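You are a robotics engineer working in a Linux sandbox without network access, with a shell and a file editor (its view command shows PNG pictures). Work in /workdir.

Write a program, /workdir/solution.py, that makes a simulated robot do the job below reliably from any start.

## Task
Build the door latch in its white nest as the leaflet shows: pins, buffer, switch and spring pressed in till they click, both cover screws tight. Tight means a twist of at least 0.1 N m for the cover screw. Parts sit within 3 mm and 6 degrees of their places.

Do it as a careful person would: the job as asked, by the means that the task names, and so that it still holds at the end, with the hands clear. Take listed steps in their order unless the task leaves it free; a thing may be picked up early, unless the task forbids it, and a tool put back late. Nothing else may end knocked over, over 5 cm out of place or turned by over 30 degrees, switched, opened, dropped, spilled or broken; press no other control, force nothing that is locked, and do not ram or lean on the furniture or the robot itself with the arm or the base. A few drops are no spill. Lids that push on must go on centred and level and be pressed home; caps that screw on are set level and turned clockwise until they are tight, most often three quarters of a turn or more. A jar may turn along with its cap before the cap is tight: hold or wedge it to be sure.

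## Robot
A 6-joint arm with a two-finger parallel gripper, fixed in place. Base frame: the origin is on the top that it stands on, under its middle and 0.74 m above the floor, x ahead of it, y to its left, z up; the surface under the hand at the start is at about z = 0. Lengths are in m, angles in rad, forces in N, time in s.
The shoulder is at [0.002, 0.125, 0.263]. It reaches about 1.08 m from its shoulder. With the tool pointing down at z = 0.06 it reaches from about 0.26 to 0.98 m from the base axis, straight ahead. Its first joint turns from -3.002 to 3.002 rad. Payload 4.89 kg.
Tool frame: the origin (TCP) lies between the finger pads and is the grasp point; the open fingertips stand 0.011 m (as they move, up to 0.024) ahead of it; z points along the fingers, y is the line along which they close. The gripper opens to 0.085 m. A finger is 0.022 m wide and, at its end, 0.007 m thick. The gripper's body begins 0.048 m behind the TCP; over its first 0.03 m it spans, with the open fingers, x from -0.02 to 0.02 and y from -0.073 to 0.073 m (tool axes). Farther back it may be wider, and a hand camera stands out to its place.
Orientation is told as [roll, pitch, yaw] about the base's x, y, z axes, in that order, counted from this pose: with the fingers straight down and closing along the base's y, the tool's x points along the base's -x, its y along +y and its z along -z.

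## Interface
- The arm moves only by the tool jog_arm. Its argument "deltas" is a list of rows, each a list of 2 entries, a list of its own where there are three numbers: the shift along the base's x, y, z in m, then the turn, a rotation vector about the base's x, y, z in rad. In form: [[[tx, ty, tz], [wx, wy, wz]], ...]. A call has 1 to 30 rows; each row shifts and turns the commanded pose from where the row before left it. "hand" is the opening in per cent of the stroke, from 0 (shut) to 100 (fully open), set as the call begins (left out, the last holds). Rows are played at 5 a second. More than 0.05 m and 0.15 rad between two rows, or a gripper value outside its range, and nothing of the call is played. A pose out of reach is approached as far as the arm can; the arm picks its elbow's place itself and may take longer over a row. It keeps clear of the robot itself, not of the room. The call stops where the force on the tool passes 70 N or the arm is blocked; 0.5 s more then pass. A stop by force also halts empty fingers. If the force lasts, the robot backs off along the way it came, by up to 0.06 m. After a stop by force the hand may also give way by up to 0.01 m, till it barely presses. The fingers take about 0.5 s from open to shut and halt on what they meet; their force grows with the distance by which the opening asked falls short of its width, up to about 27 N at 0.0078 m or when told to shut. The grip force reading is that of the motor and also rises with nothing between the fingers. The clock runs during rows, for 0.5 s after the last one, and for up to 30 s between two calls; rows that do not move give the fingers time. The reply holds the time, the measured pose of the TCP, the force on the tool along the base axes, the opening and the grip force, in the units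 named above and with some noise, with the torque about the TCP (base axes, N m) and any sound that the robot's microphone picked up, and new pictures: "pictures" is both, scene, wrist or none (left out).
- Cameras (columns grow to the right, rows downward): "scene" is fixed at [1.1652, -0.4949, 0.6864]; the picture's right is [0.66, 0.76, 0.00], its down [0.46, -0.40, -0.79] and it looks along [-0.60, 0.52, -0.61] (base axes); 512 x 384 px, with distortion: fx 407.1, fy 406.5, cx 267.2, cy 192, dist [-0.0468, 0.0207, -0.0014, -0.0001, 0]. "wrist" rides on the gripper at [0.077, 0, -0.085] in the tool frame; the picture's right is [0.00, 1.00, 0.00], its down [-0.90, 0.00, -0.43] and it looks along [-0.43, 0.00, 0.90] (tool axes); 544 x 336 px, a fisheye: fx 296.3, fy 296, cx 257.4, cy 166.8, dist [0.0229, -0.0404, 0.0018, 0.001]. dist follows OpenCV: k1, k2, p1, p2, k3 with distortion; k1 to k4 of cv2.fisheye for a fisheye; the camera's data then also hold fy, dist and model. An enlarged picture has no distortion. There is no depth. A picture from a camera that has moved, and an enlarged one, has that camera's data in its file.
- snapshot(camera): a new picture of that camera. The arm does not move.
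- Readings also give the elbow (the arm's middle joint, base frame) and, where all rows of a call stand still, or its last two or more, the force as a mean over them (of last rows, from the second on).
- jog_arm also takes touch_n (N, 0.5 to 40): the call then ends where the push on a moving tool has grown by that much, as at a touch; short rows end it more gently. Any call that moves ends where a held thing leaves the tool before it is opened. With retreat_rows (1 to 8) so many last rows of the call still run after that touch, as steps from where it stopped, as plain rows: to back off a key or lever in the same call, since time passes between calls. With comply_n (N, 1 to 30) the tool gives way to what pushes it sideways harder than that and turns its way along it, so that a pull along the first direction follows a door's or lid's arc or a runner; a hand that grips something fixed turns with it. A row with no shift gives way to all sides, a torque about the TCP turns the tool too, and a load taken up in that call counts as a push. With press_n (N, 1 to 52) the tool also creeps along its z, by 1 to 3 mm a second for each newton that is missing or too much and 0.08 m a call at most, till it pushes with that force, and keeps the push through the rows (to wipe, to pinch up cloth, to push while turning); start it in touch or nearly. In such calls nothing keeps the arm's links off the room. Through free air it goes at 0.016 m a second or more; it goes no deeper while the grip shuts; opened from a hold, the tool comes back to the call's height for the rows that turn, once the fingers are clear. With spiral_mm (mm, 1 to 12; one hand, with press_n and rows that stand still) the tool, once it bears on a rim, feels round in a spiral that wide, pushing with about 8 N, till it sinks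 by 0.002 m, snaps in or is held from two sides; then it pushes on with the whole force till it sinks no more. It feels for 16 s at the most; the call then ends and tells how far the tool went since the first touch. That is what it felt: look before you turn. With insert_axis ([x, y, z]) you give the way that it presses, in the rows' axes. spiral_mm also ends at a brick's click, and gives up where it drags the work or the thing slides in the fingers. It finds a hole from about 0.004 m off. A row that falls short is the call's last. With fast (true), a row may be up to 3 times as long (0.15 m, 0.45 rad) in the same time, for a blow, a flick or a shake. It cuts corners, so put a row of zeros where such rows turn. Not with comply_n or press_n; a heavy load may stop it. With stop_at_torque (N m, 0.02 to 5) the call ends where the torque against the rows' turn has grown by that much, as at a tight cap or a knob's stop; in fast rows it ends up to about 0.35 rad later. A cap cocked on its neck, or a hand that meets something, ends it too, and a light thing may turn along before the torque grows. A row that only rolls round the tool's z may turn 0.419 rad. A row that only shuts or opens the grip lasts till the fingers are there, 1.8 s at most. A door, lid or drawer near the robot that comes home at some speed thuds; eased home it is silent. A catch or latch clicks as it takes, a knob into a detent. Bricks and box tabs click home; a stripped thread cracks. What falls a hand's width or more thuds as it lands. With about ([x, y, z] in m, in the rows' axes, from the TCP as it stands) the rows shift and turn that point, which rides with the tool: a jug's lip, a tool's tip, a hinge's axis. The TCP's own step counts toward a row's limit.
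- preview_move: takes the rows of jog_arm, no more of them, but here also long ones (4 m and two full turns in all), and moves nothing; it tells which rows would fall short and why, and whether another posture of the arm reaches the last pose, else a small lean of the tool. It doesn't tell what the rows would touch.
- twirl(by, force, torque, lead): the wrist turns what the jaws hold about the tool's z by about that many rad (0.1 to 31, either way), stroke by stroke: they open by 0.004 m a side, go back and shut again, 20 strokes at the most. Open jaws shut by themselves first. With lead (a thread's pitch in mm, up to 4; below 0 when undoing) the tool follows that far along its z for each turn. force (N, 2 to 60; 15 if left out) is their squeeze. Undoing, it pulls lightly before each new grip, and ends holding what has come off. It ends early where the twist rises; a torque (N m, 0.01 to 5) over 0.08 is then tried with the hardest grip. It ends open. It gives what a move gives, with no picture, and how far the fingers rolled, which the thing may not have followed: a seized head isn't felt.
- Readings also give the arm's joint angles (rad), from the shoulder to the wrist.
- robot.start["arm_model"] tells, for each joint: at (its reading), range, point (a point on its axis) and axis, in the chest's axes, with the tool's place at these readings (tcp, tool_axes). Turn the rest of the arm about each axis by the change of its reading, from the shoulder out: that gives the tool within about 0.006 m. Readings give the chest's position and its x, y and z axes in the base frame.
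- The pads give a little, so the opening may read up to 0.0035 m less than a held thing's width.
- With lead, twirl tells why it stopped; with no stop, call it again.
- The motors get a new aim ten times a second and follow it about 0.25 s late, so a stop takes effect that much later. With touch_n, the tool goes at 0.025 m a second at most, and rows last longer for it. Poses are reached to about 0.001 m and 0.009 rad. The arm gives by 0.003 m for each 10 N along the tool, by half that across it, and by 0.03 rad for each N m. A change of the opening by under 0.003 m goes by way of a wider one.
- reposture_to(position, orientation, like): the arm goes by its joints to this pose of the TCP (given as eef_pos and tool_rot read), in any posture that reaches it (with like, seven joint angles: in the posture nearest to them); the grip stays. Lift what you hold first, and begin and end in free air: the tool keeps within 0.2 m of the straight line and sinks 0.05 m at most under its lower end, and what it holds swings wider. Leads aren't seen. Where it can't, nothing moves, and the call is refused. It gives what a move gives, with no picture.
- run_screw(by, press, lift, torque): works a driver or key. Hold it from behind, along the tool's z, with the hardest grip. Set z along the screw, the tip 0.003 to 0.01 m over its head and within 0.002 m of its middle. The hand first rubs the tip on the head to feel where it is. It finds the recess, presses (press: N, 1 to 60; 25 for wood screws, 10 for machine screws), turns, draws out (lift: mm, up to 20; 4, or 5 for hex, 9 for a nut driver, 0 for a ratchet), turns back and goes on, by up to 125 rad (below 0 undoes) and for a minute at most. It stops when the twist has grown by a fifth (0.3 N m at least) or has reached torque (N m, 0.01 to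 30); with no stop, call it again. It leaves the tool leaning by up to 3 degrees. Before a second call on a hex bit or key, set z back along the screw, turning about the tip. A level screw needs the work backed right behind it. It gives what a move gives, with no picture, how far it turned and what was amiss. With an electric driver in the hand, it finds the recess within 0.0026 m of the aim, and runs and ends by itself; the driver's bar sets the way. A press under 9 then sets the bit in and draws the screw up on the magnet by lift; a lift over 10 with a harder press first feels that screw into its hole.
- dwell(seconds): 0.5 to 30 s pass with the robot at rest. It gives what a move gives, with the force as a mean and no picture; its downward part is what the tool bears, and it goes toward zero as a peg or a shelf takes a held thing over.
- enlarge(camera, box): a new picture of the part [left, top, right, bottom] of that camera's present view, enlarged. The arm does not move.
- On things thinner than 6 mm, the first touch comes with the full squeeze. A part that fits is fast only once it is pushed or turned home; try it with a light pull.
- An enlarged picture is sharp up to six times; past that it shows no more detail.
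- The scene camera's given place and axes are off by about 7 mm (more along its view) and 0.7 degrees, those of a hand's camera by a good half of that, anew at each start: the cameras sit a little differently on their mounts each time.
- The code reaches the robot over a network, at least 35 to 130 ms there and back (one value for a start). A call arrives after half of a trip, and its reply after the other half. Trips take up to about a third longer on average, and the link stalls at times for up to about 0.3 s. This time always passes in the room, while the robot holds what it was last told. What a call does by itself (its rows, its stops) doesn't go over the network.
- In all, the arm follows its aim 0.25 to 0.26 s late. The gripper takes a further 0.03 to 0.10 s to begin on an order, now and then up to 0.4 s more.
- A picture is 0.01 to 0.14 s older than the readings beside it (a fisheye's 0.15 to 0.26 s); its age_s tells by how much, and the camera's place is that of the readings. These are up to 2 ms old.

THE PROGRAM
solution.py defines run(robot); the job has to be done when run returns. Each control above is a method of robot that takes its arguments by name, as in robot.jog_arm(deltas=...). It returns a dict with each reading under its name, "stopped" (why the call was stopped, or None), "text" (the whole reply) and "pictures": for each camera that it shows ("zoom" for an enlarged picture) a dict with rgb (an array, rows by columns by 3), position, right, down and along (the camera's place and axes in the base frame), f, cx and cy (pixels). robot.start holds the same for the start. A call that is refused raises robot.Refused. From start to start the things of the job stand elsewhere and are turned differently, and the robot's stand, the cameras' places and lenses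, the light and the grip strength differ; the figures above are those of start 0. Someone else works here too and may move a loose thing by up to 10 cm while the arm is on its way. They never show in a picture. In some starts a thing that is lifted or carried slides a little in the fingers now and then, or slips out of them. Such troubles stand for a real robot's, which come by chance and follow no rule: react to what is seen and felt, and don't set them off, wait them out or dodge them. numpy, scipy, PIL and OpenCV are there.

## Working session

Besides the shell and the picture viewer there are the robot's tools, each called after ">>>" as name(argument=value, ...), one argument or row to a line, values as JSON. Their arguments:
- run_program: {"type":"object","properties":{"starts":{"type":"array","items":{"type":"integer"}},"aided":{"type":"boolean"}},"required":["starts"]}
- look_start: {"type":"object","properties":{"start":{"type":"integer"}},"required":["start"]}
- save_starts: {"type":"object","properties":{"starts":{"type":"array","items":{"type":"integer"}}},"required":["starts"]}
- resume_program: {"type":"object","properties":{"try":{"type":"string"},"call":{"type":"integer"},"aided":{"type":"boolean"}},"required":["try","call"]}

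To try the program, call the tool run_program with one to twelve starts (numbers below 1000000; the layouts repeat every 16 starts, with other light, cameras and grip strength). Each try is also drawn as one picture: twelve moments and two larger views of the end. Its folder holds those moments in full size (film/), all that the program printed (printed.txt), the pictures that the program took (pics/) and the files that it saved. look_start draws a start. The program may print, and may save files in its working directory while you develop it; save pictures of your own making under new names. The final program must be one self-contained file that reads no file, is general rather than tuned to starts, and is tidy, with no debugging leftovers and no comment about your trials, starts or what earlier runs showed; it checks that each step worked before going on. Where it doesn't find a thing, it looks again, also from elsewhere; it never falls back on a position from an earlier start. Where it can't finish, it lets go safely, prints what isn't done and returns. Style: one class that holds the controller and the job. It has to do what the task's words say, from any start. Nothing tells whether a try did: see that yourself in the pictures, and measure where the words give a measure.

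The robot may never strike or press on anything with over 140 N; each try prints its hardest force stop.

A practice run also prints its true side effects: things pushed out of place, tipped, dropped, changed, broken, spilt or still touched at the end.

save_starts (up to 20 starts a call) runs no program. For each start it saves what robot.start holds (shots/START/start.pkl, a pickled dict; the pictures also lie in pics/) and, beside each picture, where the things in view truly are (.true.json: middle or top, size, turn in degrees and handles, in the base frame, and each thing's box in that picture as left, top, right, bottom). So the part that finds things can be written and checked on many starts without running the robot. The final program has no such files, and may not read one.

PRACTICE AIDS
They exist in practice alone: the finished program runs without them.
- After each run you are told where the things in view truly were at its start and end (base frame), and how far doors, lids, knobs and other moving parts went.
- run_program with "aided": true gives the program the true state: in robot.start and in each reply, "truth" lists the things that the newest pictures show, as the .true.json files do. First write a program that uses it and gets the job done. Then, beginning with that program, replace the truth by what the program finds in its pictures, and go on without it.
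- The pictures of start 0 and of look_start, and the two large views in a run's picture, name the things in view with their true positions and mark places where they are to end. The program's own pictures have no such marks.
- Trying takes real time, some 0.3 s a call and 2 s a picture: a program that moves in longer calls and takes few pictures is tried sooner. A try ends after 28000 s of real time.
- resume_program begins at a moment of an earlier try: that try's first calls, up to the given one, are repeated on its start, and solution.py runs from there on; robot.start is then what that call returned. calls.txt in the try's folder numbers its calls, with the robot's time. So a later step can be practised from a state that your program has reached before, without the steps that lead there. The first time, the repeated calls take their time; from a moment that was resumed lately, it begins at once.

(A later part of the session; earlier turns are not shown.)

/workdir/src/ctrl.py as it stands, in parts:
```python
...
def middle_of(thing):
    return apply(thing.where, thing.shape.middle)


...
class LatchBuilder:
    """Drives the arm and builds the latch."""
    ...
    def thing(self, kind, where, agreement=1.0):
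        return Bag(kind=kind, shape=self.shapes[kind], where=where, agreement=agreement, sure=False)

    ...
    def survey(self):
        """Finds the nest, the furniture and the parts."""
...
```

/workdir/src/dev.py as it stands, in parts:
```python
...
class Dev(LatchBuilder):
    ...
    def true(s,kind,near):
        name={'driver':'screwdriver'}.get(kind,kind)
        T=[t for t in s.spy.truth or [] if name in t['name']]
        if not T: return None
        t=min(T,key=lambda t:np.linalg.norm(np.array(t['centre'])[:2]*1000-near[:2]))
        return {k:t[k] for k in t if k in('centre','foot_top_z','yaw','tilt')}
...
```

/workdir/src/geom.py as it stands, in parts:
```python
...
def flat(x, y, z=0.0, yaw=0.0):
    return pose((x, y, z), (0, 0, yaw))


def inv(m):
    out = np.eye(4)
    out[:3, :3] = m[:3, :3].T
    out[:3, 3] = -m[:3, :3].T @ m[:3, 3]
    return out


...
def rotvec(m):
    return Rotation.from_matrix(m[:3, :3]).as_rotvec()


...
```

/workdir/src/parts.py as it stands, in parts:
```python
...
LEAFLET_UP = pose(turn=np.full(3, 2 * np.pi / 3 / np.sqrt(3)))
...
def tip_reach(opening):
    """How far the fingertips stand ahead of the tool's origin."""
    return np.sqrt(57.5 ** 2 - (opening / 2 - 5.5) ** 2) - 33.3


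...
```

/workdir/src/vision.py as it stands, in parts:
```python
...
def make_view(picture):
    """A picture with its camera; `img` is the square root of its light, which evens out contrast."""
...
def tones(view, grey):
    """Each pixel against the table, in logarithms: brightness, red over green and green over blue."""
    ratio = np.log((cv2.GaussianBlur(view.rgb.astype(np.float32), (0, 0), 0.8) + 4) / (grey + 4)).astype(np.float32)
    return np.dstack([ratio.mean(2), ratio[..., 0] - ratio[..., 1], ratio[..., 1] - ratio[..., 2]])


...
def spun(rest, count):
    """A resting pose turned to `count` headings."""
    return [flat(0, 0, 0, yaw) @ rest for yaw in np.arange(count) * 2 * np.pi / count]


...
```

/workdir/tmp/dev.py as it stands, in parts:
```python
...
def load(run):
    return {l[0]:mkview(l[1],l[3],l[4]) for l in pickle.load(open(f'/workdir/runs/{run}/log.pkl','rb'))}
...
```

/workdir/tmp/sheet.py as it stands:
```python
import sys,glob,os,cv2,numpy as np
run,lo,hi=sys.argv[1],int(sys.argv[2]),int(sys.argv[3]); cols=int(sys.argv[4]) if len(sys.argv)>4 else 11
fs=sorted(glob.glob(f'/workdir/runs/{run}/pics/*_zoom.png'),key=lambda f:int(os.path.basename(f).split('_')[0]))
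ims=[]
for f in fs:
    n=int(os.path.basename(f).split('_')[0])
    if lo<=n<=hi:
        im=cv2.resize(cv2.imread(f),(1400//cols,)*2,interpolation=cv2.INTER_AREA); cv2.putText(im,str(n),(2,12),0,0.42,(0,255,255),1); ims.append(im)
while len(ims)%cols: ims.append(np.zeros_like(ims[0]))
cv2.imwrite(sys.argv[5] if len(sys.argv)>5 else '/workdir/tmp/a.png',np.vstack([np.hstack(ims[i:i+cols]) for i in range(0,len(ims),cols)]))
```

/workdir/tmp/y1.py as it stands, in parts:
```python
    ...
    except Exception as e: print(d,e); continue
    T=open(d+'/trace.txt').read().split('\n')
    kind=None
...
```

```bash
cd /workdir; for f in runs/03[5-9]*/trace.txt runs/04*/trace.txt; do awk -v f=$f '/MARK find/{k=$5} k=="claw" && /inspect/ {print f,$0}' $f; done | sed 's/runs\///; s/\/trace.txt//' | cut -c1-75 | awk '{printf "%s %s  ", $1, $10; if (NR%6==0) print ""}'; echo; grep -A22 "MARK find claw" runs/040_start73/trace.txt | cut -c1-200
```

```text
035_start1 0.4;  035_start10 -0.6;  035_start5 -0.3;  036_start20 0.5;  036_start23 0.3;  036_start29 0.0;  
036_start30 -1.8;  036_start31 -0.1;  038_start34 -0.4;  038_start39 0.3;  038_start40 0.2;  038_start43 1.0;  
039_start48 0.3;  039_start50 -0.4;  039_start51 0.8;  039_start52 0.3;  039_start53 2.5;  039_start54 0.4;  
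039_start56 0.1;  039_start57 -0.7;  039_start59 0.2;  039_start60 0.1;  039_start61 1.4;  039_start62 0.5;  
040_start64 0.1;  040_start65 0.7;  040_start68 -0.0;  040_start70 1.0;  040_start71 -0.1;  040_start73 -1.5;  
040_start74 -1.3;  041_start76 'yaw  041_start76 0.5;  041_start77 'ya  041_start77 0.1;  041_start78 0.2;  
041_start79 -0.9;  041_start80 'ya  041_start80 -0.9;  041_start81 -1.2;  041_start81 -0.9;  041_start82 -4.4;  
041_start82 -0.6;  041_start82 0.1;  041_start82 0.9;  041_start83 2.8;  041_start83 2.5;  041_start84 -0.4;  
041_start85 0.4;  041_start86 1.4;  041_start87 -1.8;  
[556 1626s] MARK find claw real 3183 cpu 618
[558 1631s] find claw 158.35 219.33 -0.01 /0.0 0.0 -167.0; 0.97 t0 {'centre': [0.146, 0.217, 0.008], 'yaw': -167.0, 'tilt': 0, 'foot_top_z': [0.0, 0.016]} 
[558 1631s] plan claw 1 (7.3, '-7.53 -8.97 35.67 /-158.8 -74.1 -13.9;', 27) 
[564 1642s] close_on True 18.1 18 0.39 0.58 0.03 /0.2 0.2 0.4; 
[565 1643s] pick True 18.1 
[567 1651s] DROP claw 459.33 266.34 79.40 /-7.2 6.7 8.2;
[569 1653s] set_in SLIPPED [447. 308.   0.] 457.30 261.60 116.50 /-156.5 -87.0 1.3;
[570 1655s] MARK search real 3204 cpu 620
[574 1664s] search claw 0 pawl:0.81 lever:0.83 screw:0.64(t131) claw:0.38(t168) screw:0.44 screw:0.33(t13) screw:0.37 screw:0.41(t180) screw:0.41(t131) cpu8
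[574 1664s] MARK find claw real 3220 cpu 628
[578 1680s] reconsider claw 2 0.4 -> 0.91 453.41 272.97 41.68 /-143.3 -29.9 12.5; cpu18
[578 1680s] find claw 453.41 272.97 41.68 /-143.3 -29.9 12.5; 0.91 t146 {'centre': [0.463, 0.283, 0.036], 'yaw': 24.0, 'tilt': 146, 'foot_top_z': [0.019, 0.053]} cpu25
[578 1680s] plan claw 1 None 
[578 1680s] plan claw 2 None 
[578 1680s] plan claw 3 None 
[578 1680s] plan claw 2 None 
[578 1680s] plan claw 2 None 
[578 1680s] plan claw 12 None 
[578 1680s] plan claw 2 None 
[578 1680s] plan claw 3 None 
[578 1680s] plan claw 2 None 
[578 1680s] plan claw 2 None 
[578 1680s] plan claw 12 None 
[578 1680s] plan claw 2 (16.1, '7.12 -2.61 -10.83 /-15.6 39.7 123.9;', np.float64(60.46619072780396)) 
[584 1719s]     jog_arm {} | heard: pop F [15.6, -4.6, 0.4] w 0.0247
[584 1719s] close_on True 24.7 51.46619072780396 -0.51 -5.49 -1.81 /1.3 0.3 -0.0; 
[585 1721s] pick True 23.9 
[587 1727s]     jog_arm {'touch_n': 3} | stopped in row 9: the force on the tool changed by as much as was asked; the commanded pose now lies on the row's line, as far along as the tool got F [0.4, 0.
[589 1730s] set_down None 
[589 1730s] restage None cpu4
[589 1730s] MARK find claw real 3307 cpu 657
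[593 1738s] find claw 462.48 84.13 15.79 /-84.8 35.5 -35.5; 0.84 t90 {'centre': [0.477, 0.081, 0.017], 'yaw': -45.0, 'tilt': 90, 'foot_top_z': [0.0, 0.033]} cpu3
[593 1738s] plan claw 1 (13.4, '-0.00 -8.33 37.73 /-110.4 110.4 29.6;', 27) 
[599 1751s]     jog_arm {} | stopped in row 2: the held thing left the tool; the commanded pose is now the measured one F [-0.4, 0.9, 0.2] w 0.0
[600 1753s] close_on False 27.0 18 0.00 0.17 -0.35 /0.0 0.1 0.1; 
[601 1754s] pick False 27.0 
[601 1754s] MARK find claw real 3327 cpu 661
[603 1758s] reconsider claw 1 0.58 -> 0.84 458.97 77.07 14.25 /-84.7 20.7 -24.2; cpu6
[603 1758s] find claw 458.97 77.07 14.25 /-84.7 20.7 -24.2; 0.84 t86 {'centre': [0.473, 0.077, 0.017], 'yaw': -30.0, 'tilt': 90, 'foot_top_z': [0.0, 0.033]} cpu8
[603 1758s] plan claw 1 (13.5, '-0.00 -8.33 37.73 /-110.4 110.4 29.6;', 27) 
[610 1779s] close_on False 26.9 18 -0.02 -0.23 -0.49 /0.0 0.1 0.1; 
[611 1781s] pick False 26.9 
[611 1781s] MARK find claw real 3360 cpu 669
[613 1785s] find claw 456.85 68.30 15.79 /-89.7 8.9 -8.9; 0.96 t90 {'centre': [0.471, 0.074, 0.017], 'yaw': -11.0, 'tilt': 90, 'foot_top_z': [0.0, 0.033]} cpu2
[613 1785s] plan claw 1 (13.4, '-0.00 -8.33 37.73 /-110.4 110.4 29.6;', 27) 
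[618 1796s]     jog_arm {} | stopped in row 3: the held thing left the tool; the commanded pose is now the measured one F [0.1, -0.2, -1.1] w 0.0165
[620 1799s] close_on False 26.4 18 -0.23 -0.23 0.44 /0.0 0.1 0.3; 
[621 1801s] pick False 26.4 
[621 1801s] MARK find claw real 3378 cpu 672
[623 1805s] find claw 460.04 57.12 15.79 /-89.6 -9.9 9.9; 0.86 t90 {'centre': [0.471, 0.068, 0.017], 'yaw': 13.0, 'tilt': 90, 'foot_top_z': [0.0, 0.033]} cpu2
[623 1805s] plan claw 1 (13.5, '-0.00 -8.33 37.73 /-110.4 110.4 29.6;', 27) 
[630 1820s] close_on False 26.5 18 -0.42 -0.57 -0.29 /0.1 -0.0 -0.1; 
[631 1822s] pick False 26.5 
[631 1822s] MARK find claw real 3395 cpu 674
[633 1827s] reconsider claw 1 0.78 -> 0.78 464.50 51.00 15.79 /-86.8 -28.0 28.0; cpu11
[633 1827s] find claw 464.50 51.00 15.79 /-86.8 -28.0 28.0; 0.78 t90 {'centre': [0.47, 0.065, 0.017], 'yaw': 36.0, 'tilt': 90, 'foot_top_z': [0.0, 0.033]} cpu12
[633 1827s] plan claw 1 (16.2, '0.00 -13.40 32.27 /-90.7 -90.7 -52.4;', 27) 
[639 1850s] close_on True 17.9 18 0.12 -0.08 -0.45 /0.2 -0.3 0.2; 
[640 1851s] pick True 17.9 
[642 1856s] look_at_hold 0.25 -0.03 0.24 /-0.0 0.7 -0.0; 0.94 
[645 1879s]     jog_arm {'press_n': 7, 'insert_axis': [0, 0, -1], 'spiral_mm': 2.5} | the tool went since the first touch: [0.0001, 0.0013, -0.001] F [-0.9, -0.9, 5.3] w 0.0179
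[645 1879s] lower True 0.86 1.76 -1.29 /0.5 -0.0 -1.1; [-0.9 -0.9  5.3] False 
[648 1882s] inspect 1.01 1.14 -1.47 /1.4 -1.8 -1.5; {'centre': [0.488, 0.262, 0.033], 'yaw': -1.0, 'tilt': 5, 'foot_top_z': [0.024, 0.043]} 
[648 1882s] sits True 
[648 1882s] set_in True 
[648 1882s] install DONE claw real 3484 cpu 687 cpu69
[648 1882s] MARK find pawl real 3484 cpu 688
[650 1888s] find pawl 351.69 196.41 -0.05 /0.0 -0.0 70.5; 0.82 t0 {'centre': [0.367, 0.187, 0.008], 'yaw': 71.0, 'tilt': 0, 'foot_top_z': [0.0, 0.016]} 
[650 1888s] plan pawl 1 (4.2, '0.00 0.00 29.46 /139.9 113.3 0.0;', 30.6) 
[658 1902s] close_on True 21.4 21.6 -0.53 -0.25 -0.60 /0.0 0.1 -0.1; 
[659 1903s] pick True 21.4 
[661 1908s] DROP pawl 527.60 281.02 77.48 /0.6 2.5 -0.9;
[663 1910s] set_in SLIPPED [549. 245.   0.] 528.80 280.20 107.40 /-139.2 -110.9 2.5;
[664 1912s] MARK search real 3510 cpu 689
[668 1922s] search pawl 0 lever:0.83 screw:0.64(t131) screw:0.54!(t131) pawl:0.60!(t10) screw:0.61 screw:0.36(t131) screw:0.48 screw:0.34 screw:0.47(t180) screw:0.38(t131) cpu12
[668 1922s] MARK find pawl real 3537 cpu 702
```

```bash
cd /workdir; cat > tmp/calls.py <<'E'
import pickle,sys,numpy as np
L=pickle.load(open(f'/workdir/runs/{sys.argv[1]}/log.pkl','rb'))
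for n,name,k,r in L['calls']:
    if int(sys.argv[2])<=n<=int(sys.argv[3]) and name=='jog_arm':
        d=np.array(k['deltas'],float)
        print(n,len(d),'sum',(d[:,0].sum(0)*1000).round(1),'hand',round(k['hand']*.85,1),{a:b for a,b in k.items() if a not in('deltas','hand','insert_axis')},'->',(np.array(r['eef_pos'])*1000).round(1),np.degrees(r['tool_rot']).round(0),'F',r['ft_force'],'w',r['width'],(r['stopped'] or '')[:22],r.get('heard',''))
E
grep -E "^\[(78[5-9]|79[0-9]|8[01][0-9]|82[0-3]) " runs/040_start74/trace.txt | grep -E "plan|find screw [0-9]|close_on" | cut -c1-210; python3 tmp/calls.py 040_start74 788 823
```

```text
[786 2106s] find screw 368.32 713.30 1.97 /-0.0 -0.0 43.8; 0.89 t0 {'centre': [0.368, 0.713, 0.01], 'yaw': 65.0, 'tilt': 0, 'foot_top_z': [0.002, 0.018]} cpu2
[786 2106s] plan screw 24 (4.7, '0.00 0.00 38.20 /0.0 180.0 0.0;', 20) cpu3
[796 2125s] close_on False 20.2 11 0.43 0.41 -1.93 /-0.1 -0.0 0.4; 
[801 2136s] find screw 368.70 713.16 2.00 /-0.0 0.0 44.7; 0.7 t0 {'centre': [0.368, 0.714, 0.01], 'yaw': 66.0, 'tilt': 0, 'foot_top_z': [0.002, 0.018]} 
[801 2136s] plan screw 24 (4.6, '0.00 0.00 38.20 /0.0 180.0 0.0;', 20) cpu3
[808 2153s] close_on False 20.0 11 -0.60 0.13 -1.70 /-0.2 -0.2 -0.2; 
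[813 2162s] find screw 369.03 713.12 1.99 /-0.0 0.0 46.2; 0.91 t0 {'centre': [0.369, 0.713, 0.01], 'yaw': 66.0, 'tilt': 0, 'foot_top_z': [0.002, 0.018]} 
[813 2162s] plan screw 24 (4.7, '0.00 0.00 38.20 /0.0 180.0 0.0;', 20) cpu3
[819 2179s] close_on True 10.6 11 -0.58 -0.45 -0.61 /-0.0 -0.1 -0.3; 
789 5 sum [ -0.8  -0.2 -14.4] hand 20.0 {'touch_n': 6} -> [367.6 714.   68.3] [  0.   0. 104.] F [-0.3, -0.5, 0.8] w 0.0198  
790 8 sum [  0.6  -0.5 -28.1] hand 20.0 {'touch_n': 4} -> [367.3 712.8  40. ] [  0.   0. 104.] F [1.0, 0.0, 0.3] w 0.0198  
791 3 sum [0.9 0.7 0.2] hand 20.0 {'touch_n': 6} -> [368.7 713.3  41.2] [ -0.   0. 104.] F [-0.3, -0.1, 0.2] w 0.0198  
792 3 sum [-0.5  0.2 -1. ] hand 20.0 {'touch_n': 6} -> [368.3 714.3  40. ] [ -0.  -0. 104.] F [0.6, -0.5, -0.6] w 0.0198  
793 3 sum [-0.1 -0.8  0.2] hand 20.0 {'touch_n': 6} -> [367.9 713.   40. ] [  0.   0. 103.] F [0.0, 0.0, 0.5] w 0.0198  
794 3 sum [0. 0. 0.] hand 9.5 {} -> [367.9 713.   42.1] [  0.   0. 103.] F [0.8, -0.9, -0.6] w 0.01 stopped in row 3: the  
795 3 sum [0. 0. 0.] hand 0.0 {} -> [367.9 713.   42.1] [  0.   0. 103.] F [-0.6, -0.1, -0.4] w 0.0002  
796 3 sum [0. 0. 0.] hand 20.0 {} -> [367.9 713.   42.1] [  0.   0. 103.] F [-0.9, 0.5, -0.4] w 0.0202  
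797 6 sum [ 0.  0. 40.] hand 20.0 {} -> [368.5 713.1  81.9] [  0.   0. 103.] F [-0.1, 0.1, -0.4] w 0.0202  
798 13 sum [11.9 10.9 17.1] hand 20.0 {} -> [379.9 724.1  98.9] [ 0. -0. 47.] F [-0.5, -0.3, 0.2] w 0.0202  
800 21 sum [-26.9  -5.7   0.1] hand 20.0 {} -> [353.3 718.3  98.6] [  0.  -1. 166.] F [0.2, -0.5, 0.1] w 0.0202  
802 21 sum [ 15.4  -5.1 -16.4] hand 20.0 {} -> [368.4 713.5  82.6] [-0.  0. 45.] F [-0.5, 0.2, 0.4] w 0.0202  
804 5 sum [  0.1  -0.2 -14.4] hand 20.0 {'touch_n': 6} -> [368.  713.1  67.7] [-0.  0. 45.] F [-0.2, -0.2, -0.3] w 0.0202  
805 8 sum [  0.5   0.2 -27.5] hand 20.0 {'touch_n': 4} -> [368.7 713.6  40.4] [ 0. -0. 45.] F [0.2, -0.1, -0.5] w 0.0202  
806 3 sum [0. 0. 0.] hand 9.5 {} -> [368.8 713.6  40.5] [ 0. -0. 45.] F [0.0, -0.9, 0.4] w 0.0103  
807 3 sum [0. 0. 0.] hand 0.0 {} -> [368.9 713.9  41.8] [ 0. -0. 45.] F [-0.7, 0.5, 5.0] w 0.0001  
808 3 sum [0. 0. 0.] hand 20.0 {} -> [368.8 713.8  41.9] [ 0. -0. 45.] F [-0.1, 0.6, 0.7] w 0.02  
809 6 sum [ 0.  0. 40.] hand 20.0 {} -> [368.2 713.3  80.1] [ 0. -0. 45.] F [-1.0, 0.4, -0.3] w 0.02  
810 7 sum [12.6 10.6 18.9] hand 20.0 {} -> [380.8 723.8  99. ] [ 0. -1. 46.] F [0.6, -0.3, 0.2] w 0.02  
812 21 sum [-27.4  -5.5  -0. ] hand 20.0 {} -> [354.6 718.7  98.9] [  0.  -0. 167.] F [0.5, 0.6, 0.4] w 0.02  
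814 28 sum [ 14.4  -5.6 -16.7] hand 20.0 {} -> [370.1 712.1  81.9] [ -0.   0. -14.] F [-0.2, -0.1, 0.1] w 0.02  
816 5 sum [ -1.    1.2 -13.7] hand 20.0 {'touch_n': 6} -> [368.4 713.2  68.3] [ -0.   0. -14.] F [0.4, -0.5, -0.4] w 0.02  
817 8 sum [  0.7   0.1 -28.1] hand 20.0 {'touch_n': 4} -> [369.4 713.   39.9] [ -0.  -0. -14.] F [0.2, -0.3, -0.2] w 0.02  
818 3 sum [0. 0. 0.] hand 9.5 {} -> [369.4 712.7  40.8] [  0.  -0. -14.] F [-1.0, -0.4, 0.5] w 0.0106 stopped in row 3: the  
819 3 sum [0. 0. 0.] hand 0.0 {} -> [369.6 712.7  40.8] [  0.  -0. -14.] F [-0.4, 0.4, -0.4] w 0.0106  
820 6 sum [ 0.  0. 36.] hand 0.0 {} -> [369.4 712.7  77. ] [  0.  -0. -14.] F [1.0, -0.5, -0.6] w 0.0106  
821 29 sum [-196.1 -119.1   73. ] hand 0.0 {} -> [173.7 593.5 150.2] [   0.    0. -176.] F [-0.3, 0.6, -0.1] w 0.0106  
822 4 sum [6.9 0.9 7.1] hand 0.0 {} -> [180.3 594.3 157.8] [   0.  -10. -176.] F [-0.2, 0.5, 0.0] w 0.0106  
823 3 sum [0. 0. 0.] hand 22.6 {} -> [180.2 594.3 157.8] [   0.  -10. -176.] F [-0.6, -0.2, -0.3] w 0.0223  
```

```bash
cd /workdir; sed -n '385,445p' runs/045_start116/calls.txt | awk 'NR>1{printf "%s:%.1f%s ", $1,$2-t,($4=="enlarge"?"E":"")} {t=$2}'; echo; for n in 416 421 434 450 466; do cat runs/045_start116/pics/${n}_zoom.json; echo; done; python3 - <<'E'
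import json,glob
for f in sorted(glob.glob('shots/4/pics/*scene.true.json')):
    T=json.load(open(f))
    T=T if isinstance(T,list) else T.get('things',T)
    for t in T:
        if 'screw' in t['name'] : print({k:v for k,v in t.items() if k in('name','centre','tilt')})
E
grep -h "plan screw\|find screw [0-9]" runs/036_start20/trace.txt runs/039_start52/trace.txt | cut -c1-150
python3 tmp/sheet.py 045_start113 45 9999 14 tmp/b.png; python3 tmp/sheet.py 045_start120 45 9999 14 tmp/c.png;  python3 tmp/sheet.py 045_start123 45 9999 14 tmp/d.png; python3 -c "
import cv2,numpy as np
cv2.imwrite('tmp/a.png',np.vstack([cv2.imread('tmp/'+n+'.png') for n in 'bcd']))"
```

```text
386:0.0E 387:5.0 388:0.1E 389:35.5 390:0.1E 391:1.6 392:2.1 393:1.2 394:1.2 395:1.1 396:1.4 397:1.1 398:1.4 399:1.8 400:2.9 401:0.0E 402:5.0 403:0.1E 404:34.1 405:0.1E 406:1.6 407:2.2 408:1.1 409:1.2 410:1.2 411:1.1 412:1.8 413:1.2 414:1.5 415:1.8 416:2.7 417:0.1E 418:4.9 419:0.1E 420:12.3 421:0.1E 422:1.5 423:2.2 424:1.2 425:1.3 426:1.2 427:1.6 428:6.2 429:0.0E 430:2.7 431:1.1 432:1.2 433:1.4 434:7.2 435:6.5 436:2.2 437:1.3 438:1.8 439:0.1E 440:4.7 441:0.1E 442:3.4 443:0.1E 444:4.5 445:4.0 
{"position": [0.6815, 0.1215, 0.1816], "right": [0.1931, 0.9812, 0.0021], "down": [0.8838, -0.1749, 0.434], "along": [0.4262, -0.082, -0.9009], "f": 1663.4, "cx": 279.9, "cy": 445.3, "age_s": 0.211}
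{"position": [0.7033, 0.1222, 0.1811], "right": [0.3599, 0.9328, -0.0169], "down": [0.9201, -0.3519, 0.1716], "along": [0.1541, -0.0773, -0.9851], "f": 1976.6, "cx": 219.7, "cy": 126.1, "age_s": 0.221}
{"position": [0.7107, 0.1372, 0.18], "right": [0.7256, 0.6882, 0.0038], "down": [0.6754, -0.7131, 0.1876], "along": [0.1319, -0.1336, -0.9823], "f": 1976.6, "cx": 232.9, "cy": 126.1, "age_s": 0.211}
{"position": [0.7024, 0.089, 0.1801], "right": [-0.2569, 0.9659, 0.0323], "down": [0.953, 0.2477, 0.1745], "along": [0.1606, 0.0756, -0.9842], "f": 1976.6, "cx": 232.9, "cy": 126.1, "age_s": 0.212}
{"position": [0.665, 0.1114, 0.1575], "right": [0.0537, 0.9985, -0.0137], "down": [0.9031, -0.0427, 0.4271], "along": [0.4259, -0.0353, -0.9041], "f": 1983.1, "cx": 226.6, "cy": 187.6, "age_s": 0.196}
{'name': 'cover screw', 'centre': [0.742, 0.106, 0.008], 'tilt': 0}
{'name': 'cover screw', 'centre': [0.946, 0.055, 0.008], 'tilt': 0}
{'name': 'electric cross screwdriver', 'centre': [0.957, 0.144, 0.159], 'tilt': 0}
[286 598s] find screw 741.92 105.95 -0.05 /-0.0 0.0 1.0; 0.78 
[286 598s] plan screw 24 (0.9, '0.00 0.00 31.70 /0.0 180.0 0.0;', 20) 
[309 652s] find screw 945.54 55.15 -0.02 /-0.0 -0.0 1.3; 0.64 
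[309 652s] plan screw 24 (1.8, '0.00 0.00 33.70 /0.0 180.0 0.0;', 16) 
[264 557s] find screw 740.70 106.42 -0.00 /0.0 0.0 0.4; 0.66 t0 {'centre': [0.742, 0.106, 0.008], 'yaw': -111.0, 'tilt': 0, 'foot_top_z': [0.0, 0.016]
[264 557s] plan screw 24 (0.9, '0.00 0.00 31.70 /0.0 180.0 0.0;', 20) 
[295 620s] find screw 945.16 55.42 0.01 /-0.0 -0.0 0.4; 0.56 t0 {'centre': [0.946, 0.055, 0.008], 'yaw': 73.0, 'tilt': 0, 'foot_top_z': [0.0, 0.016]} 
[295 620s] plan screw 24 (1.8, '0.00 0.00 33.70 /0.0 180.0 0.0;', 16) 
[303 643s] find screw 945.44 54.68 0.01 /0.0 -0.0 -0.7; 0.68 t0 {'centre': [0.946, 0.055, 0.008], 'yaw': 73.0, 'tilt': 0, 'foot_top_z': [0.0, 0.016]} 
[303 643s] plan screw 24 (2.1, '4.00 0.00 33.70 /0.0 180.0 0.0;', 16) 
```

View /workdir/tmp/a.png

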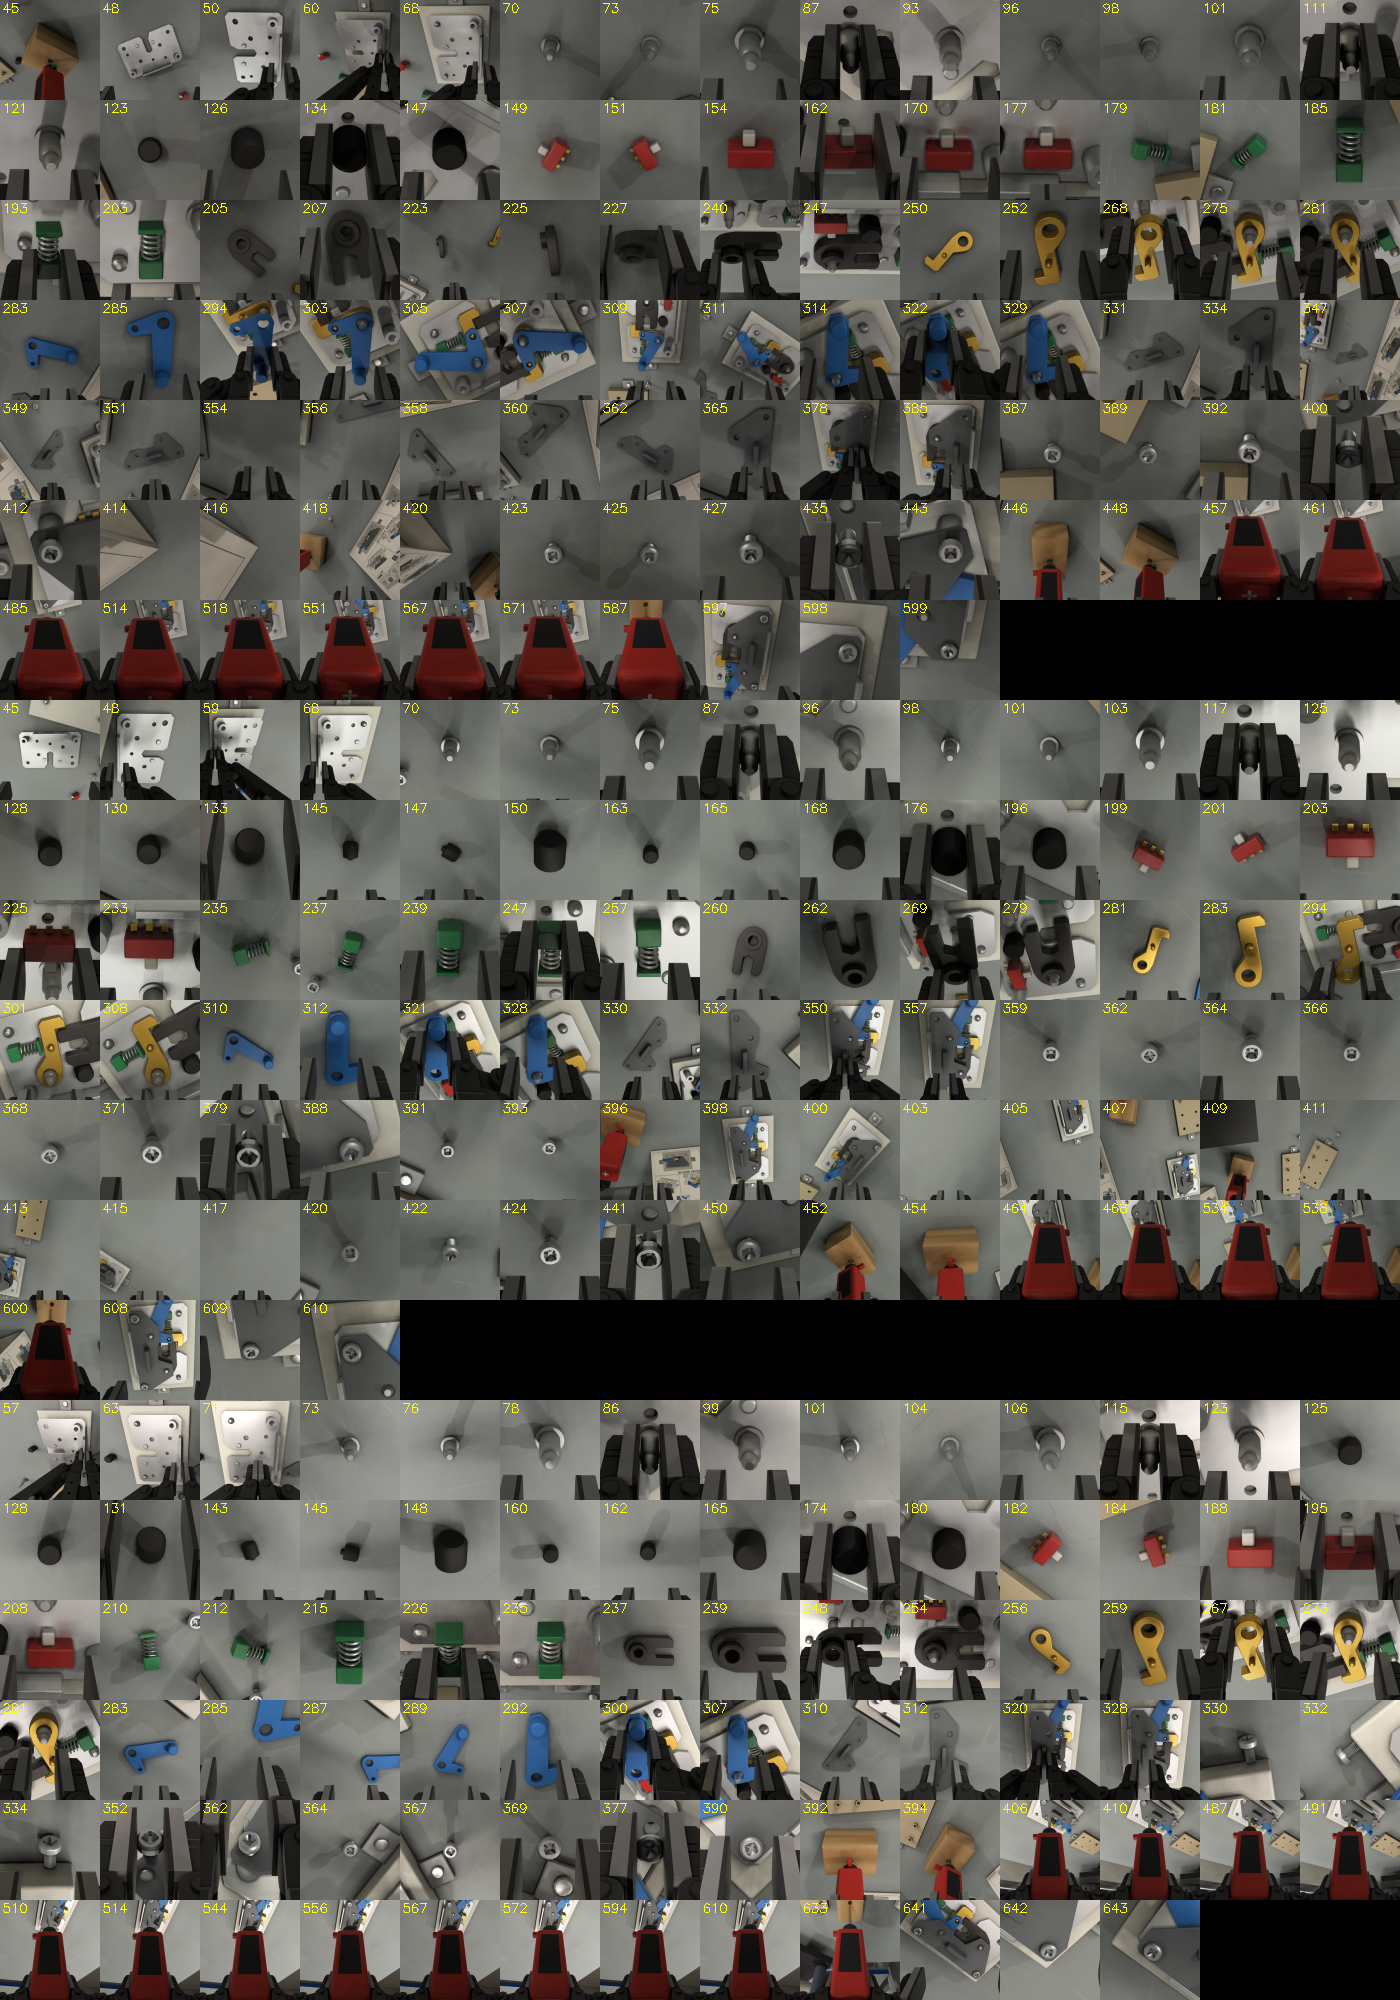

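>>> save_starts(
  starts=[116,120,121],
)

```text
shots/116: start.pkl, pics/000_scene.true.json, pics/000_wrist.true.json
shots/120: start.pkl, pics/000_scene.true.json, pics/000_wrist.true.json
shots/121: start.pkl, pics/000_scene.true.json, pics/000_wrist.true.json
```

```bash
cd /workdir; cp -r src tmp/src_bak11; cat src/vision.py | sed -n 1,250p
```

```text
from geom import *

# ---------------------------------------------------------------------------
# Pictures: projection, colours and the fit of a shape to a picture's edges.
# ---------------------------------------------------------------------------


REACHES = (2, 1.5, 1, 0.7, 0.5, 0.5)
ON_TABLE, LEANING = (3, 3, 0.05, 1e-4, 1e-4, 0.1), (4, 4, 4, 0.25, 0.25, 0.15)


def make_view(picture):
    """A picture with its camera; `img` is the square root of its light, which evens out contrast."""
    u, _, vt = np.linalg.svd(np.array([picture["right"], picture["down"], picture["along"]], float).T)
    cam = pose(np.array(picture["position"], float) * 1000)
    cam[:3, :3] = u @ vt
    rgb = np.ascontiguousarray(picture["rgb"], np.uint8)
    img = cv2.GaussianBlur(np.sqrt(rgb.astype(np.float32) + 8) * 16, (0, 0), 0.9)
    return Bag(rgb=rgb, img=img, cam=cam, f=np.array([picture["f"], picture.get("fy", picture["f"])]),
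               c=np.array([picture["cx"], picture["cy"]]), model=picture.get("model"),
               dist=picture.get("dist"), tool=None, screens=[], free=np.ones(rgb.shape[:2], np.float32))


def project(view, points):
    local = apply(inv(view.cam), points)
    xy = local[..., :2] / np.maximum(local[..., 2:], 1.0)
    r = np.linalg.norm(xy, axis=-1, keepdims=True) + 1e-9
    if view.model == "fisheye":
        t = np.arctan(r)
        xy = xy / r * t * (1 + sum(k * t ** (2 * i + 2) for i, k in enumerate(view.dist)))
    elif view.model == "radial":
        r = np.minimum(r, 1.2)
        xy = xy * (1 + view.dist[0] * r ** 2 + view.dist[1] * r ** 4)
    return xy * view.f + view.c


def on_plane(view, pixels, z):
    """Where the rays through these pixels of an enlarged picture meet the height z."""
    xy = (np.asarray(pixels, float) - view.c) / view.f
    rays = np.concatenate([xy, np.ones_like(xy[..., :1])], -1) @ view.cam[:3, :3].T
    return view.cam[:3, 3] + rays * (z - view.cam[2, 3]) / np.minimum(rays[..., 2:], -1e-3)


def pixels_per_mm(view, point):
    return view.f[0] / max(apply(inv(view.cam), point)[2], 1.0)


def in_picture(view, uv, margin=3):
    h, w = view.rgb.shape[:2]
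    return (uv[..., 0] > margin) & (uv[..., 1] > margin) & (uv[..., 0] < w - 1 - margin) & (uv[..., 1] < h - 1 - margin)


def sample(image, uv):
    uv = uv.astype(np.float32)
    return cv2.remap(image, uv[..., 0], uv[..., 1], cv2.INTER_LINEAR, borderMode=cv2.BORDER_REPLICATE)


def plan_grid(origin, half_x, half_y, step):
    """Points in the x-y plane of the pose `origin`, as a picture's rows and columns."""
    xs, ys = np.meshgrid(np.arange(-half_x, half_x + 1e-6, step), np.arange(-half_y, half_y + 1e-6, step))
    return apply(origin, np.dstack([xs, ys, np.zeros_like(xs)]))


def table_colour(views):
    return np.median(np.vstack([view.rgb[::4, ::4].reshape(-1, 3) for view in views]), 0)


def tones(view, grey):
    """Each pixel against the table, in logarithms: brightness, red over green and green over blue."""
    ratio = np.log((cv2.GaussianBlur(view.rgb.astype(np.float32), (0, 0), 0.8) + 4) / (grey + 4)).astype(np.float32)
    return np.dstack([ratio.mean(2), ratio[..., 0] - ratio[..., 1], ratio[..., 1] - ratio[..., 2]])


def likeness(tone, hue):
    """How near each pixel is to a hue, from 0 to 1; without a hue, to the warm white of nest and paper."""
    if hue is None:
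        return np.interp(tone[..., 1] + tone[..., 2], (0, 0.06, 0.17, 0.25), (0, 1, 1, 0)) * np.interp(
            tone[..., 0], (-0.3, 0.25), (0, 1))
    return np.clip(1.5 - 2.2 * np.linalg.norm(tone[..., 1:] - hue, axis=2) / np.linalg.norm(hue), 0, 1)


def locate(maps, inner, outer, centre, span, step, yaws):
    """The pose on the table at which (view, measure) maps are high at the inner points and low at the outer."""
    marks = np.vstack([inner, outer])
    weights = np.r_[np.full(len(inner), 1 / len(inner)), np.full(len(outer), -1 / len(outer))]
    reach, pad = int(span / step), int(np.linalg.norm(marks[:, :2], axis=1).max() / step) + 1
    layers = {}
    for z in set(marks[:, 2]):
        grid = plan_grid(flat(centre[0], centre[1], z), (reach + pad) * step, (reach + pad) * step, step)
        total, count = 0, 0
        for view, measure in maps:
            uv = project(view, grid)
            seen = in_picture(view, uv)
            total, count = total + sample(measure.astype(np.float32), uv) * seen, count + seen
        layers[z] = total / (count + 0.7)
    best, size = (-np.inf, None), 2 * reach + 1
    for yaw in yaws:
        cells = np.round(apply(flat(0, 0, 0, yaw), marks)[:, :2] / step).astype(int) + pad
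        score = sum(w * layers[z][i:i + size, j:j + size] for (j, i), z, w in zip(cells, marks[:, 2], weights))
        i, j = np.unravel_index(score.argmax(), score.shape)
        if score[i, j] > best[0]:
            best = (score[i, j], flat(centre[0] + (j - reach) * step, centre[1] + (i - reach) * step, 0, yaw))
    return best


def patch(half_x, half_y, z):
    """Points all over a level rectangle."""
    return np.array([(x, y, z) for x in np.linspace(-half_x, half_x, 7) for y in np.linspace(-half_y, half_y, 5)])


def rim(half_x, half_y, z):
    """Points round a level rectangle."""
    points = patch(half_x, half_y, z)
    return points[(np.abs(points[:, :2]) > (0.99 * half_x, 0.99 * half_y)).any(1)]


def find_edges(view, uv, normals, reach):
    """The offset along each normal of the likeliest edge within reach (pixels), and its strength."""
    steps = np.arange(-int(reach) - 2, int(reach) + 3)
    line = uv[:, None] + normals[:, None] * steps[:, None]
    aside = normals[:, None, ::-1] * (2, -2)
    profile = (sample(view.img, line) + sample(view.img, line + aside) + sample(view.img, line - aside)) / 3
    slope = np.linalg.norm(profile[:, 2:] - profile[:, :-2], axis=2) / 2
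    peaks = (slope[:, 1:-1] >= slope[:, :-2]) & (slope[:, 1:-1] > slope[:, 2:])
    merit = peaks * np.sqrt(slope[:, 1:-1]) * np.exp(-0.5 * (steps[2:-2] / (0.6 * reach)) ** 2)
    rows, best = np.arange(len(uv)), merit.argmax(1) + 1
    a, b, c = slope[rows, best - 1], slope[rows, best], slope[rows, best + 1]
    offset = steps[best + 1] + np.clip(0.5 * (a - c) / np.minimum(a - 2 * b + c, -1e-6), -0.5, 0.5)
    along = np.linalg.norm(sample(view.img, (uv + normals * offset[:, None])[:, None] + aside / 2)
                           - sample(view.img, (uv + normals * offset[:, None])[:, None] - aside / 2), axis=2)[:, 0] / 2
    return offset, np.maximum(b - along, 0) * (merit.max(1) > 0)


def edge_terms(view, shape, where, reach, others=()):
    """For each visible edge sample: its place, its misfit in mm, the misfit's gradient and its weight."""
    points, tangents, outline = visible_edges(shape, where, view.cam[:3, 3], [*others, *view.screens])
    points = apply(where, points)
    uv = project(view, points)
    run = project(view, points + 0.3 * tangents @ where[:3, :3].T) - uv
    scale = pixels_per_mm(view, apply(where, shape.middle))
    keep = in_picture(view, uv) & (np.linalg.norm(run, axis=1) > 0.05 * scale)
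    if keep.sum() < 8:
        return None
    points, uv, normals, outline = points[keep], uv[keep], unit(run[keep])[:, ::-1] * (-1, 1), outline[keep]
    reach_px = max(2.5, reach * scale)
    offset, strength = find_edges(view, uv, normals, reach_px)
    gradient = np.stack([np.sum((project(view, points + step) - uv) * normals, 1) for step in np.eye(3) * 0.1], 1) * 10
    clear = np.clip((strength - 0.7) / 3, 0, 1)
    weight = clear * np.where(outline, 1, 0.5) / (1 + (offset / (0.4 * reach_px)) ** 2) ** 2
    noise = max(0.8, 0.15 * scale) / scale
    agrees = np.clip((strength - 0.5) / 1.5, 0, 1) * (np.abs(offset) < max(1.3, 0.4 * scale))
    return Bag(points=points, misfit=offset / scale, gradient=gradient / scale, agrees=agrees, outline=outline,
               weight=weight / noise ** 2 * min(1, 60 / len(weight)))


def motion_terms(terms, axes):
    """How the misfits change with a small shift and turn in the frame `axes`."""
    rotation = axes[:3, :3]
    return np.hstack([terms.gradient @ rotation, np.cross(terms.points - axes[:3, 3], terms.gradient) @ rotation])


def nudge(where, axes, step):
    return axes @ pose(step[:3], step[3:]) @ inv(axes) @ where


def fit(shape, where, views, slack, reaches=REACHES, axes=None, others=(), anchor=None):
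    """Moves a shape onto the pictures' edges; gives its pose, the length of the edges seen and the share that agrees.

    `slack` tells how far it may shift along and turn about the `axes` (the base's if none) from `anchor`."""
    anchor = where if anchor is None else anchor
    frame = np.eye(4) if axes is None else axes.copy()
    stiffness = 1 / np.square(slack)
    found = []
    for reach in reaches:
        frame[:3, 3] = apply(where, shape.middle)
        away = np.r_[frame[:3, 3] - apply(anchor, shape.middle), rotvec(where @ inv(anchor))]
        normal, rhs = np.diag(stiffness), -stiffness * (away.reshape(2, 3) @ frame[:3, :3]).ravel()
        found = [t for t in (edge_terms(view, shape, where, reach, others) for view in views) if t]
        for terms in found:
            jacobian = motion_terms(terms, frame)
            normal += jacobian.T @ (jacobian * terms.weight[:, None])
            rhs += jacobian.T @ (terms.weight * terms.misfit)
        where = nudge(where, frame, np.linalg.solve(normal, rhs))
    lengths = np.concatenate([[], *(np.where(t.outline, 1, 0.4) for t in found)]) * shape.spacing
    if lengths.sum() < 0.4 * shape.radius:
        return Bag(where=where, agreement=0.0, length=0.0, evidence=-99.0)
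    agreement = float(np.concatenate([t.agrees for t in found]) @ lengths / lengths.sum())
    length = lengths.sum() / len(found)
    return Bag(where=where, agreement=agreement, length=length, evidence=(agreement - 0.45) * length)


def shaken(shape, where, views, pivots, others=()):
    """The best fit that comes of turning a shape about these of its points, by less and less, and fitting it again."""
    dice, best = np.random.default_rng(0), Bag(where=where, evidence=-np.inf)
    for spread in np.linspace(0.2, 0.04, 7):
        poses = [best.where] + [turned(best.where, dice.normal(0, spread, 3), apply(best.where, pivot))
                                for pivot in dice.choice(pivots, 10)]
        reaches = (shape.radius / 8, shape.radius / 12, 3, 2.5, 2, 1.5, 1, 0.7, 0.5)
        best = max([best] + [fit(shape, start, views, LEANING, reaches, others=others) for start in poses],
                   key=evidence_of)
    return best


def fit_with_camera(shape, where, views, mount, given, slack):
    """Fits a shape and the hand camera's mount together; gives both and the share of edges that agree."""
    anchor = where
    stiffness = 1 / np.square(np.r_[slack, 6, 6, 6, 0.012, 0.012, 0.012])
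    for reach in (15, 12, 10, 8, 6, 4, 3, 2, 1.5, 1.5, 1, 1):
        frame, off = pose(apply(where, shape.middle)), inv(given) @ mount
        away = np.r_[frame[:3, 3] - apply(anchor, shape.middle), rotvec(where @ inv(anchor)), off[:3, 3], rotvec(off)]
        normal, rhs, agrees = np.diag(stiffness), -stiffness * away, [0.0]
        for view in views:
            view.cam = view.tool @ mount
            terms = edge_terms(view, shape, where, reach)
            if terms:
                jacobian = np.hstack([motion_terms(terms, frame), -motion_terms(terms, view.cam)])
                normal += jacobian.T @ (jacobian * terms.weight[:, None])
                rhs += jacobian.T @ (terms.weight * terms.misfit)
                agrees += list(terms.agrees)
        step = np.linalg.solve(normal, rhs)
        where, mount = nudge(where, frame, step[:6]), mount @ pose(step[6:9], step[9:])
    return Bag(where=where, mount=mount, agreement=float(np.mean(agrees)))


def edge_field(view, grid):
    """How clear an edge is at each point of a grid, times the cosine and sine of twice its direction."""
    uv = project(view, grid)
    scale = pixels_per_mm(view, grid.mean((0, 1))) * np.linalg.norm(grid[0, 1] - grid[0, 0])
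    plan = sample(cv2.GaussianBlur(view.img, (0, 0), 0.4 * scale), uv)
    gx, gy = cv2.Sobel(plan, cv2.CV_32F, 1, 0) / 8, cv2.Sobel(plan, cv2.CV_32F, 0, 1) / 8
    xx, yy, xy = (gx * gx).sum(2), (gy * gy).sum(2), (gx * gy).sum(2)
    strength = np.sqrt(xx + yy)
    ridge = np.clip(2.5 * (strength / (cv2.GaussianBlur(strength, (0, 0), 2.5) + 0.5) - 0.8), 0, 1)
    free = in_picture(view, uv) * sample(view.free, uv)
    clear = np.clip((strength - 0.8) / 4, 0, 1) * ridge * free / (xx + yy + 1e-6)
    return cv2.GaussianBlur(np.dstack([clear * (xx - yy), clear * 2 * xy]).astype(np.float32), (0, 0), 0.8)


def match(shape, poses, views, centre, span, step, level=None):
    """Slides a shape in each of its poses over the table, up to `span` from the centre.

    Gives the best place of each pose with its score, best first.  With a level, only the edges at that
    height count, which look the same from everywhere."""
    poses = [shifted(p, (np.asarray(centre) - apply(p, shape.middle)) * (1, 1, 0)) for p in poses]
    height = apply(poses[0], shape.middle)[2] if level is None else level
    reach, size = int(span / step), int(shape.radius * (1.5 if level is None else 1.05) / step) + 2
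    grid = plan_grid(flat(centre[0], centre[1], height), (reach + size) * step, (reach + size) * step, step)
    fields = [edge_field(view, grid) for view in views]
    found = []
    for where in poses:
```

```bash
cd /workdir; export OMP_NUM_THREADS=1 OPENBLAS_NUM_THREADS=1; nproc; cat > tmp/off.py <<'E'
"""Offline replay of a final run's pictures."""
import sys,glob,os,json,pickle,cv2,numpy as np
sys.path.insert(0,'/workdir/src')
from ctrl import *
def fmt(m): return ' '.join(f'{x:.1f}' for x in m[:3,3])+' /'+' '.join(f'{x:.1f}' for x in np.degrees(rotvec(m)))
class Fake:
    def __init__(s,start): s.start=start
class Off(LatchBuilder):
    def __init__(s,run,start):
        s.dir=f'/workdir/runs/{run}/pics'
        s.nums=sorted(int(os.path.basename(f).split('_')[0]) for f in glob.glob(s.dir+'/*_zoom.png'))
        LatchBuilder.__init__(s,Fake(pickle.load(open(f'/workdir/shots/{start}/start.pkl','rb'))))
        s.queue=list(s.nums)
    def jog(s,goals,settle=0,**k):
        if goals: s.tool=goals[-1]
        return True
    def view(s,n,opening=None):
        pic=json.load(open(f'{s.dir}/{n:03d}_zoom.json')); pic['rgb']=cv2.imread(f'{s.dir}/{n:03d}_zoom.png')[...,::-1]
        view=make_view(pic); view.tool=view.cam@inv(s.given_mount); view.cam=view.tool@s.mount
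        view.tone=None if s.grey is None else tones(view,s.grey)
        opening=s.width if opening is None else opening
        finger = flat(0, opening / 2, tip_reach(opening)) @ LEAFLET_UP
        view.screens = [(s.shapes["finger"], view.tool @ side @ finger) for side in spun(np.eye(4), 2)]
        view.n=n
        return view
    def look(s,points,margin=8): return s.view(s.queue.pop(0))
def surveyed(run,start):
    f=f'/workdir/tmp/off_{start}.pkl'; b=Off(run,start)
    if os.path.exists(f):
        S=pickle.load(open(f,'rb')); b.mount,b.grey=S['mount'],S['grey']
        b.fixed={k:b.thing(k,w) for k,w in S['fixed'].items()}
        b.loose=[b.thing(*t) for t in S['loose']]
    else:
        b.survey()
        pickle.dump(dict(mount=b.mount,grey=b.grey,fixed={k:t.where for k,t in b.fixed.items()},loose=[(t.kind,t.where,t.agreement) for t in b.loose]),open(f,'wb'))
    return b
if __name__=='__main__':
    b=surveyed(sys.argv[1],sys.argv[2]); print(sys.argv[2],b.queue[:2],fmt(b.fixed['nest'].where),[(t.kind,round(t.agreement,2),middle_of(t).round()) for t in b.loose if t.kind=='screw'])
E
for s in 116 120 121; do python3 tmp/off.py 045_start$s $s & done; wait
```

```text
1
120 [43, 45] 230.8 -600.1 0.1 /0.0 -0.0 89.9 [('screw', 0.65, array([ -50., -376.,    8.]))]
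116 [42, 44] 600.2 69.9 0.1 /0.0 -0.0 0.0 [('screw', 0.62, array([945.,  55.,   8.])), ('screw', 0.45, array([848., 235.,   8.])), ('screw', 0.42, array([872., 288.,   4.])), ('screw', 0.5, array([881., 308.,   4.]))]
121 [42, 44] 500.0 270.8 0.1 /0.0 -0.0 0.1 []
```

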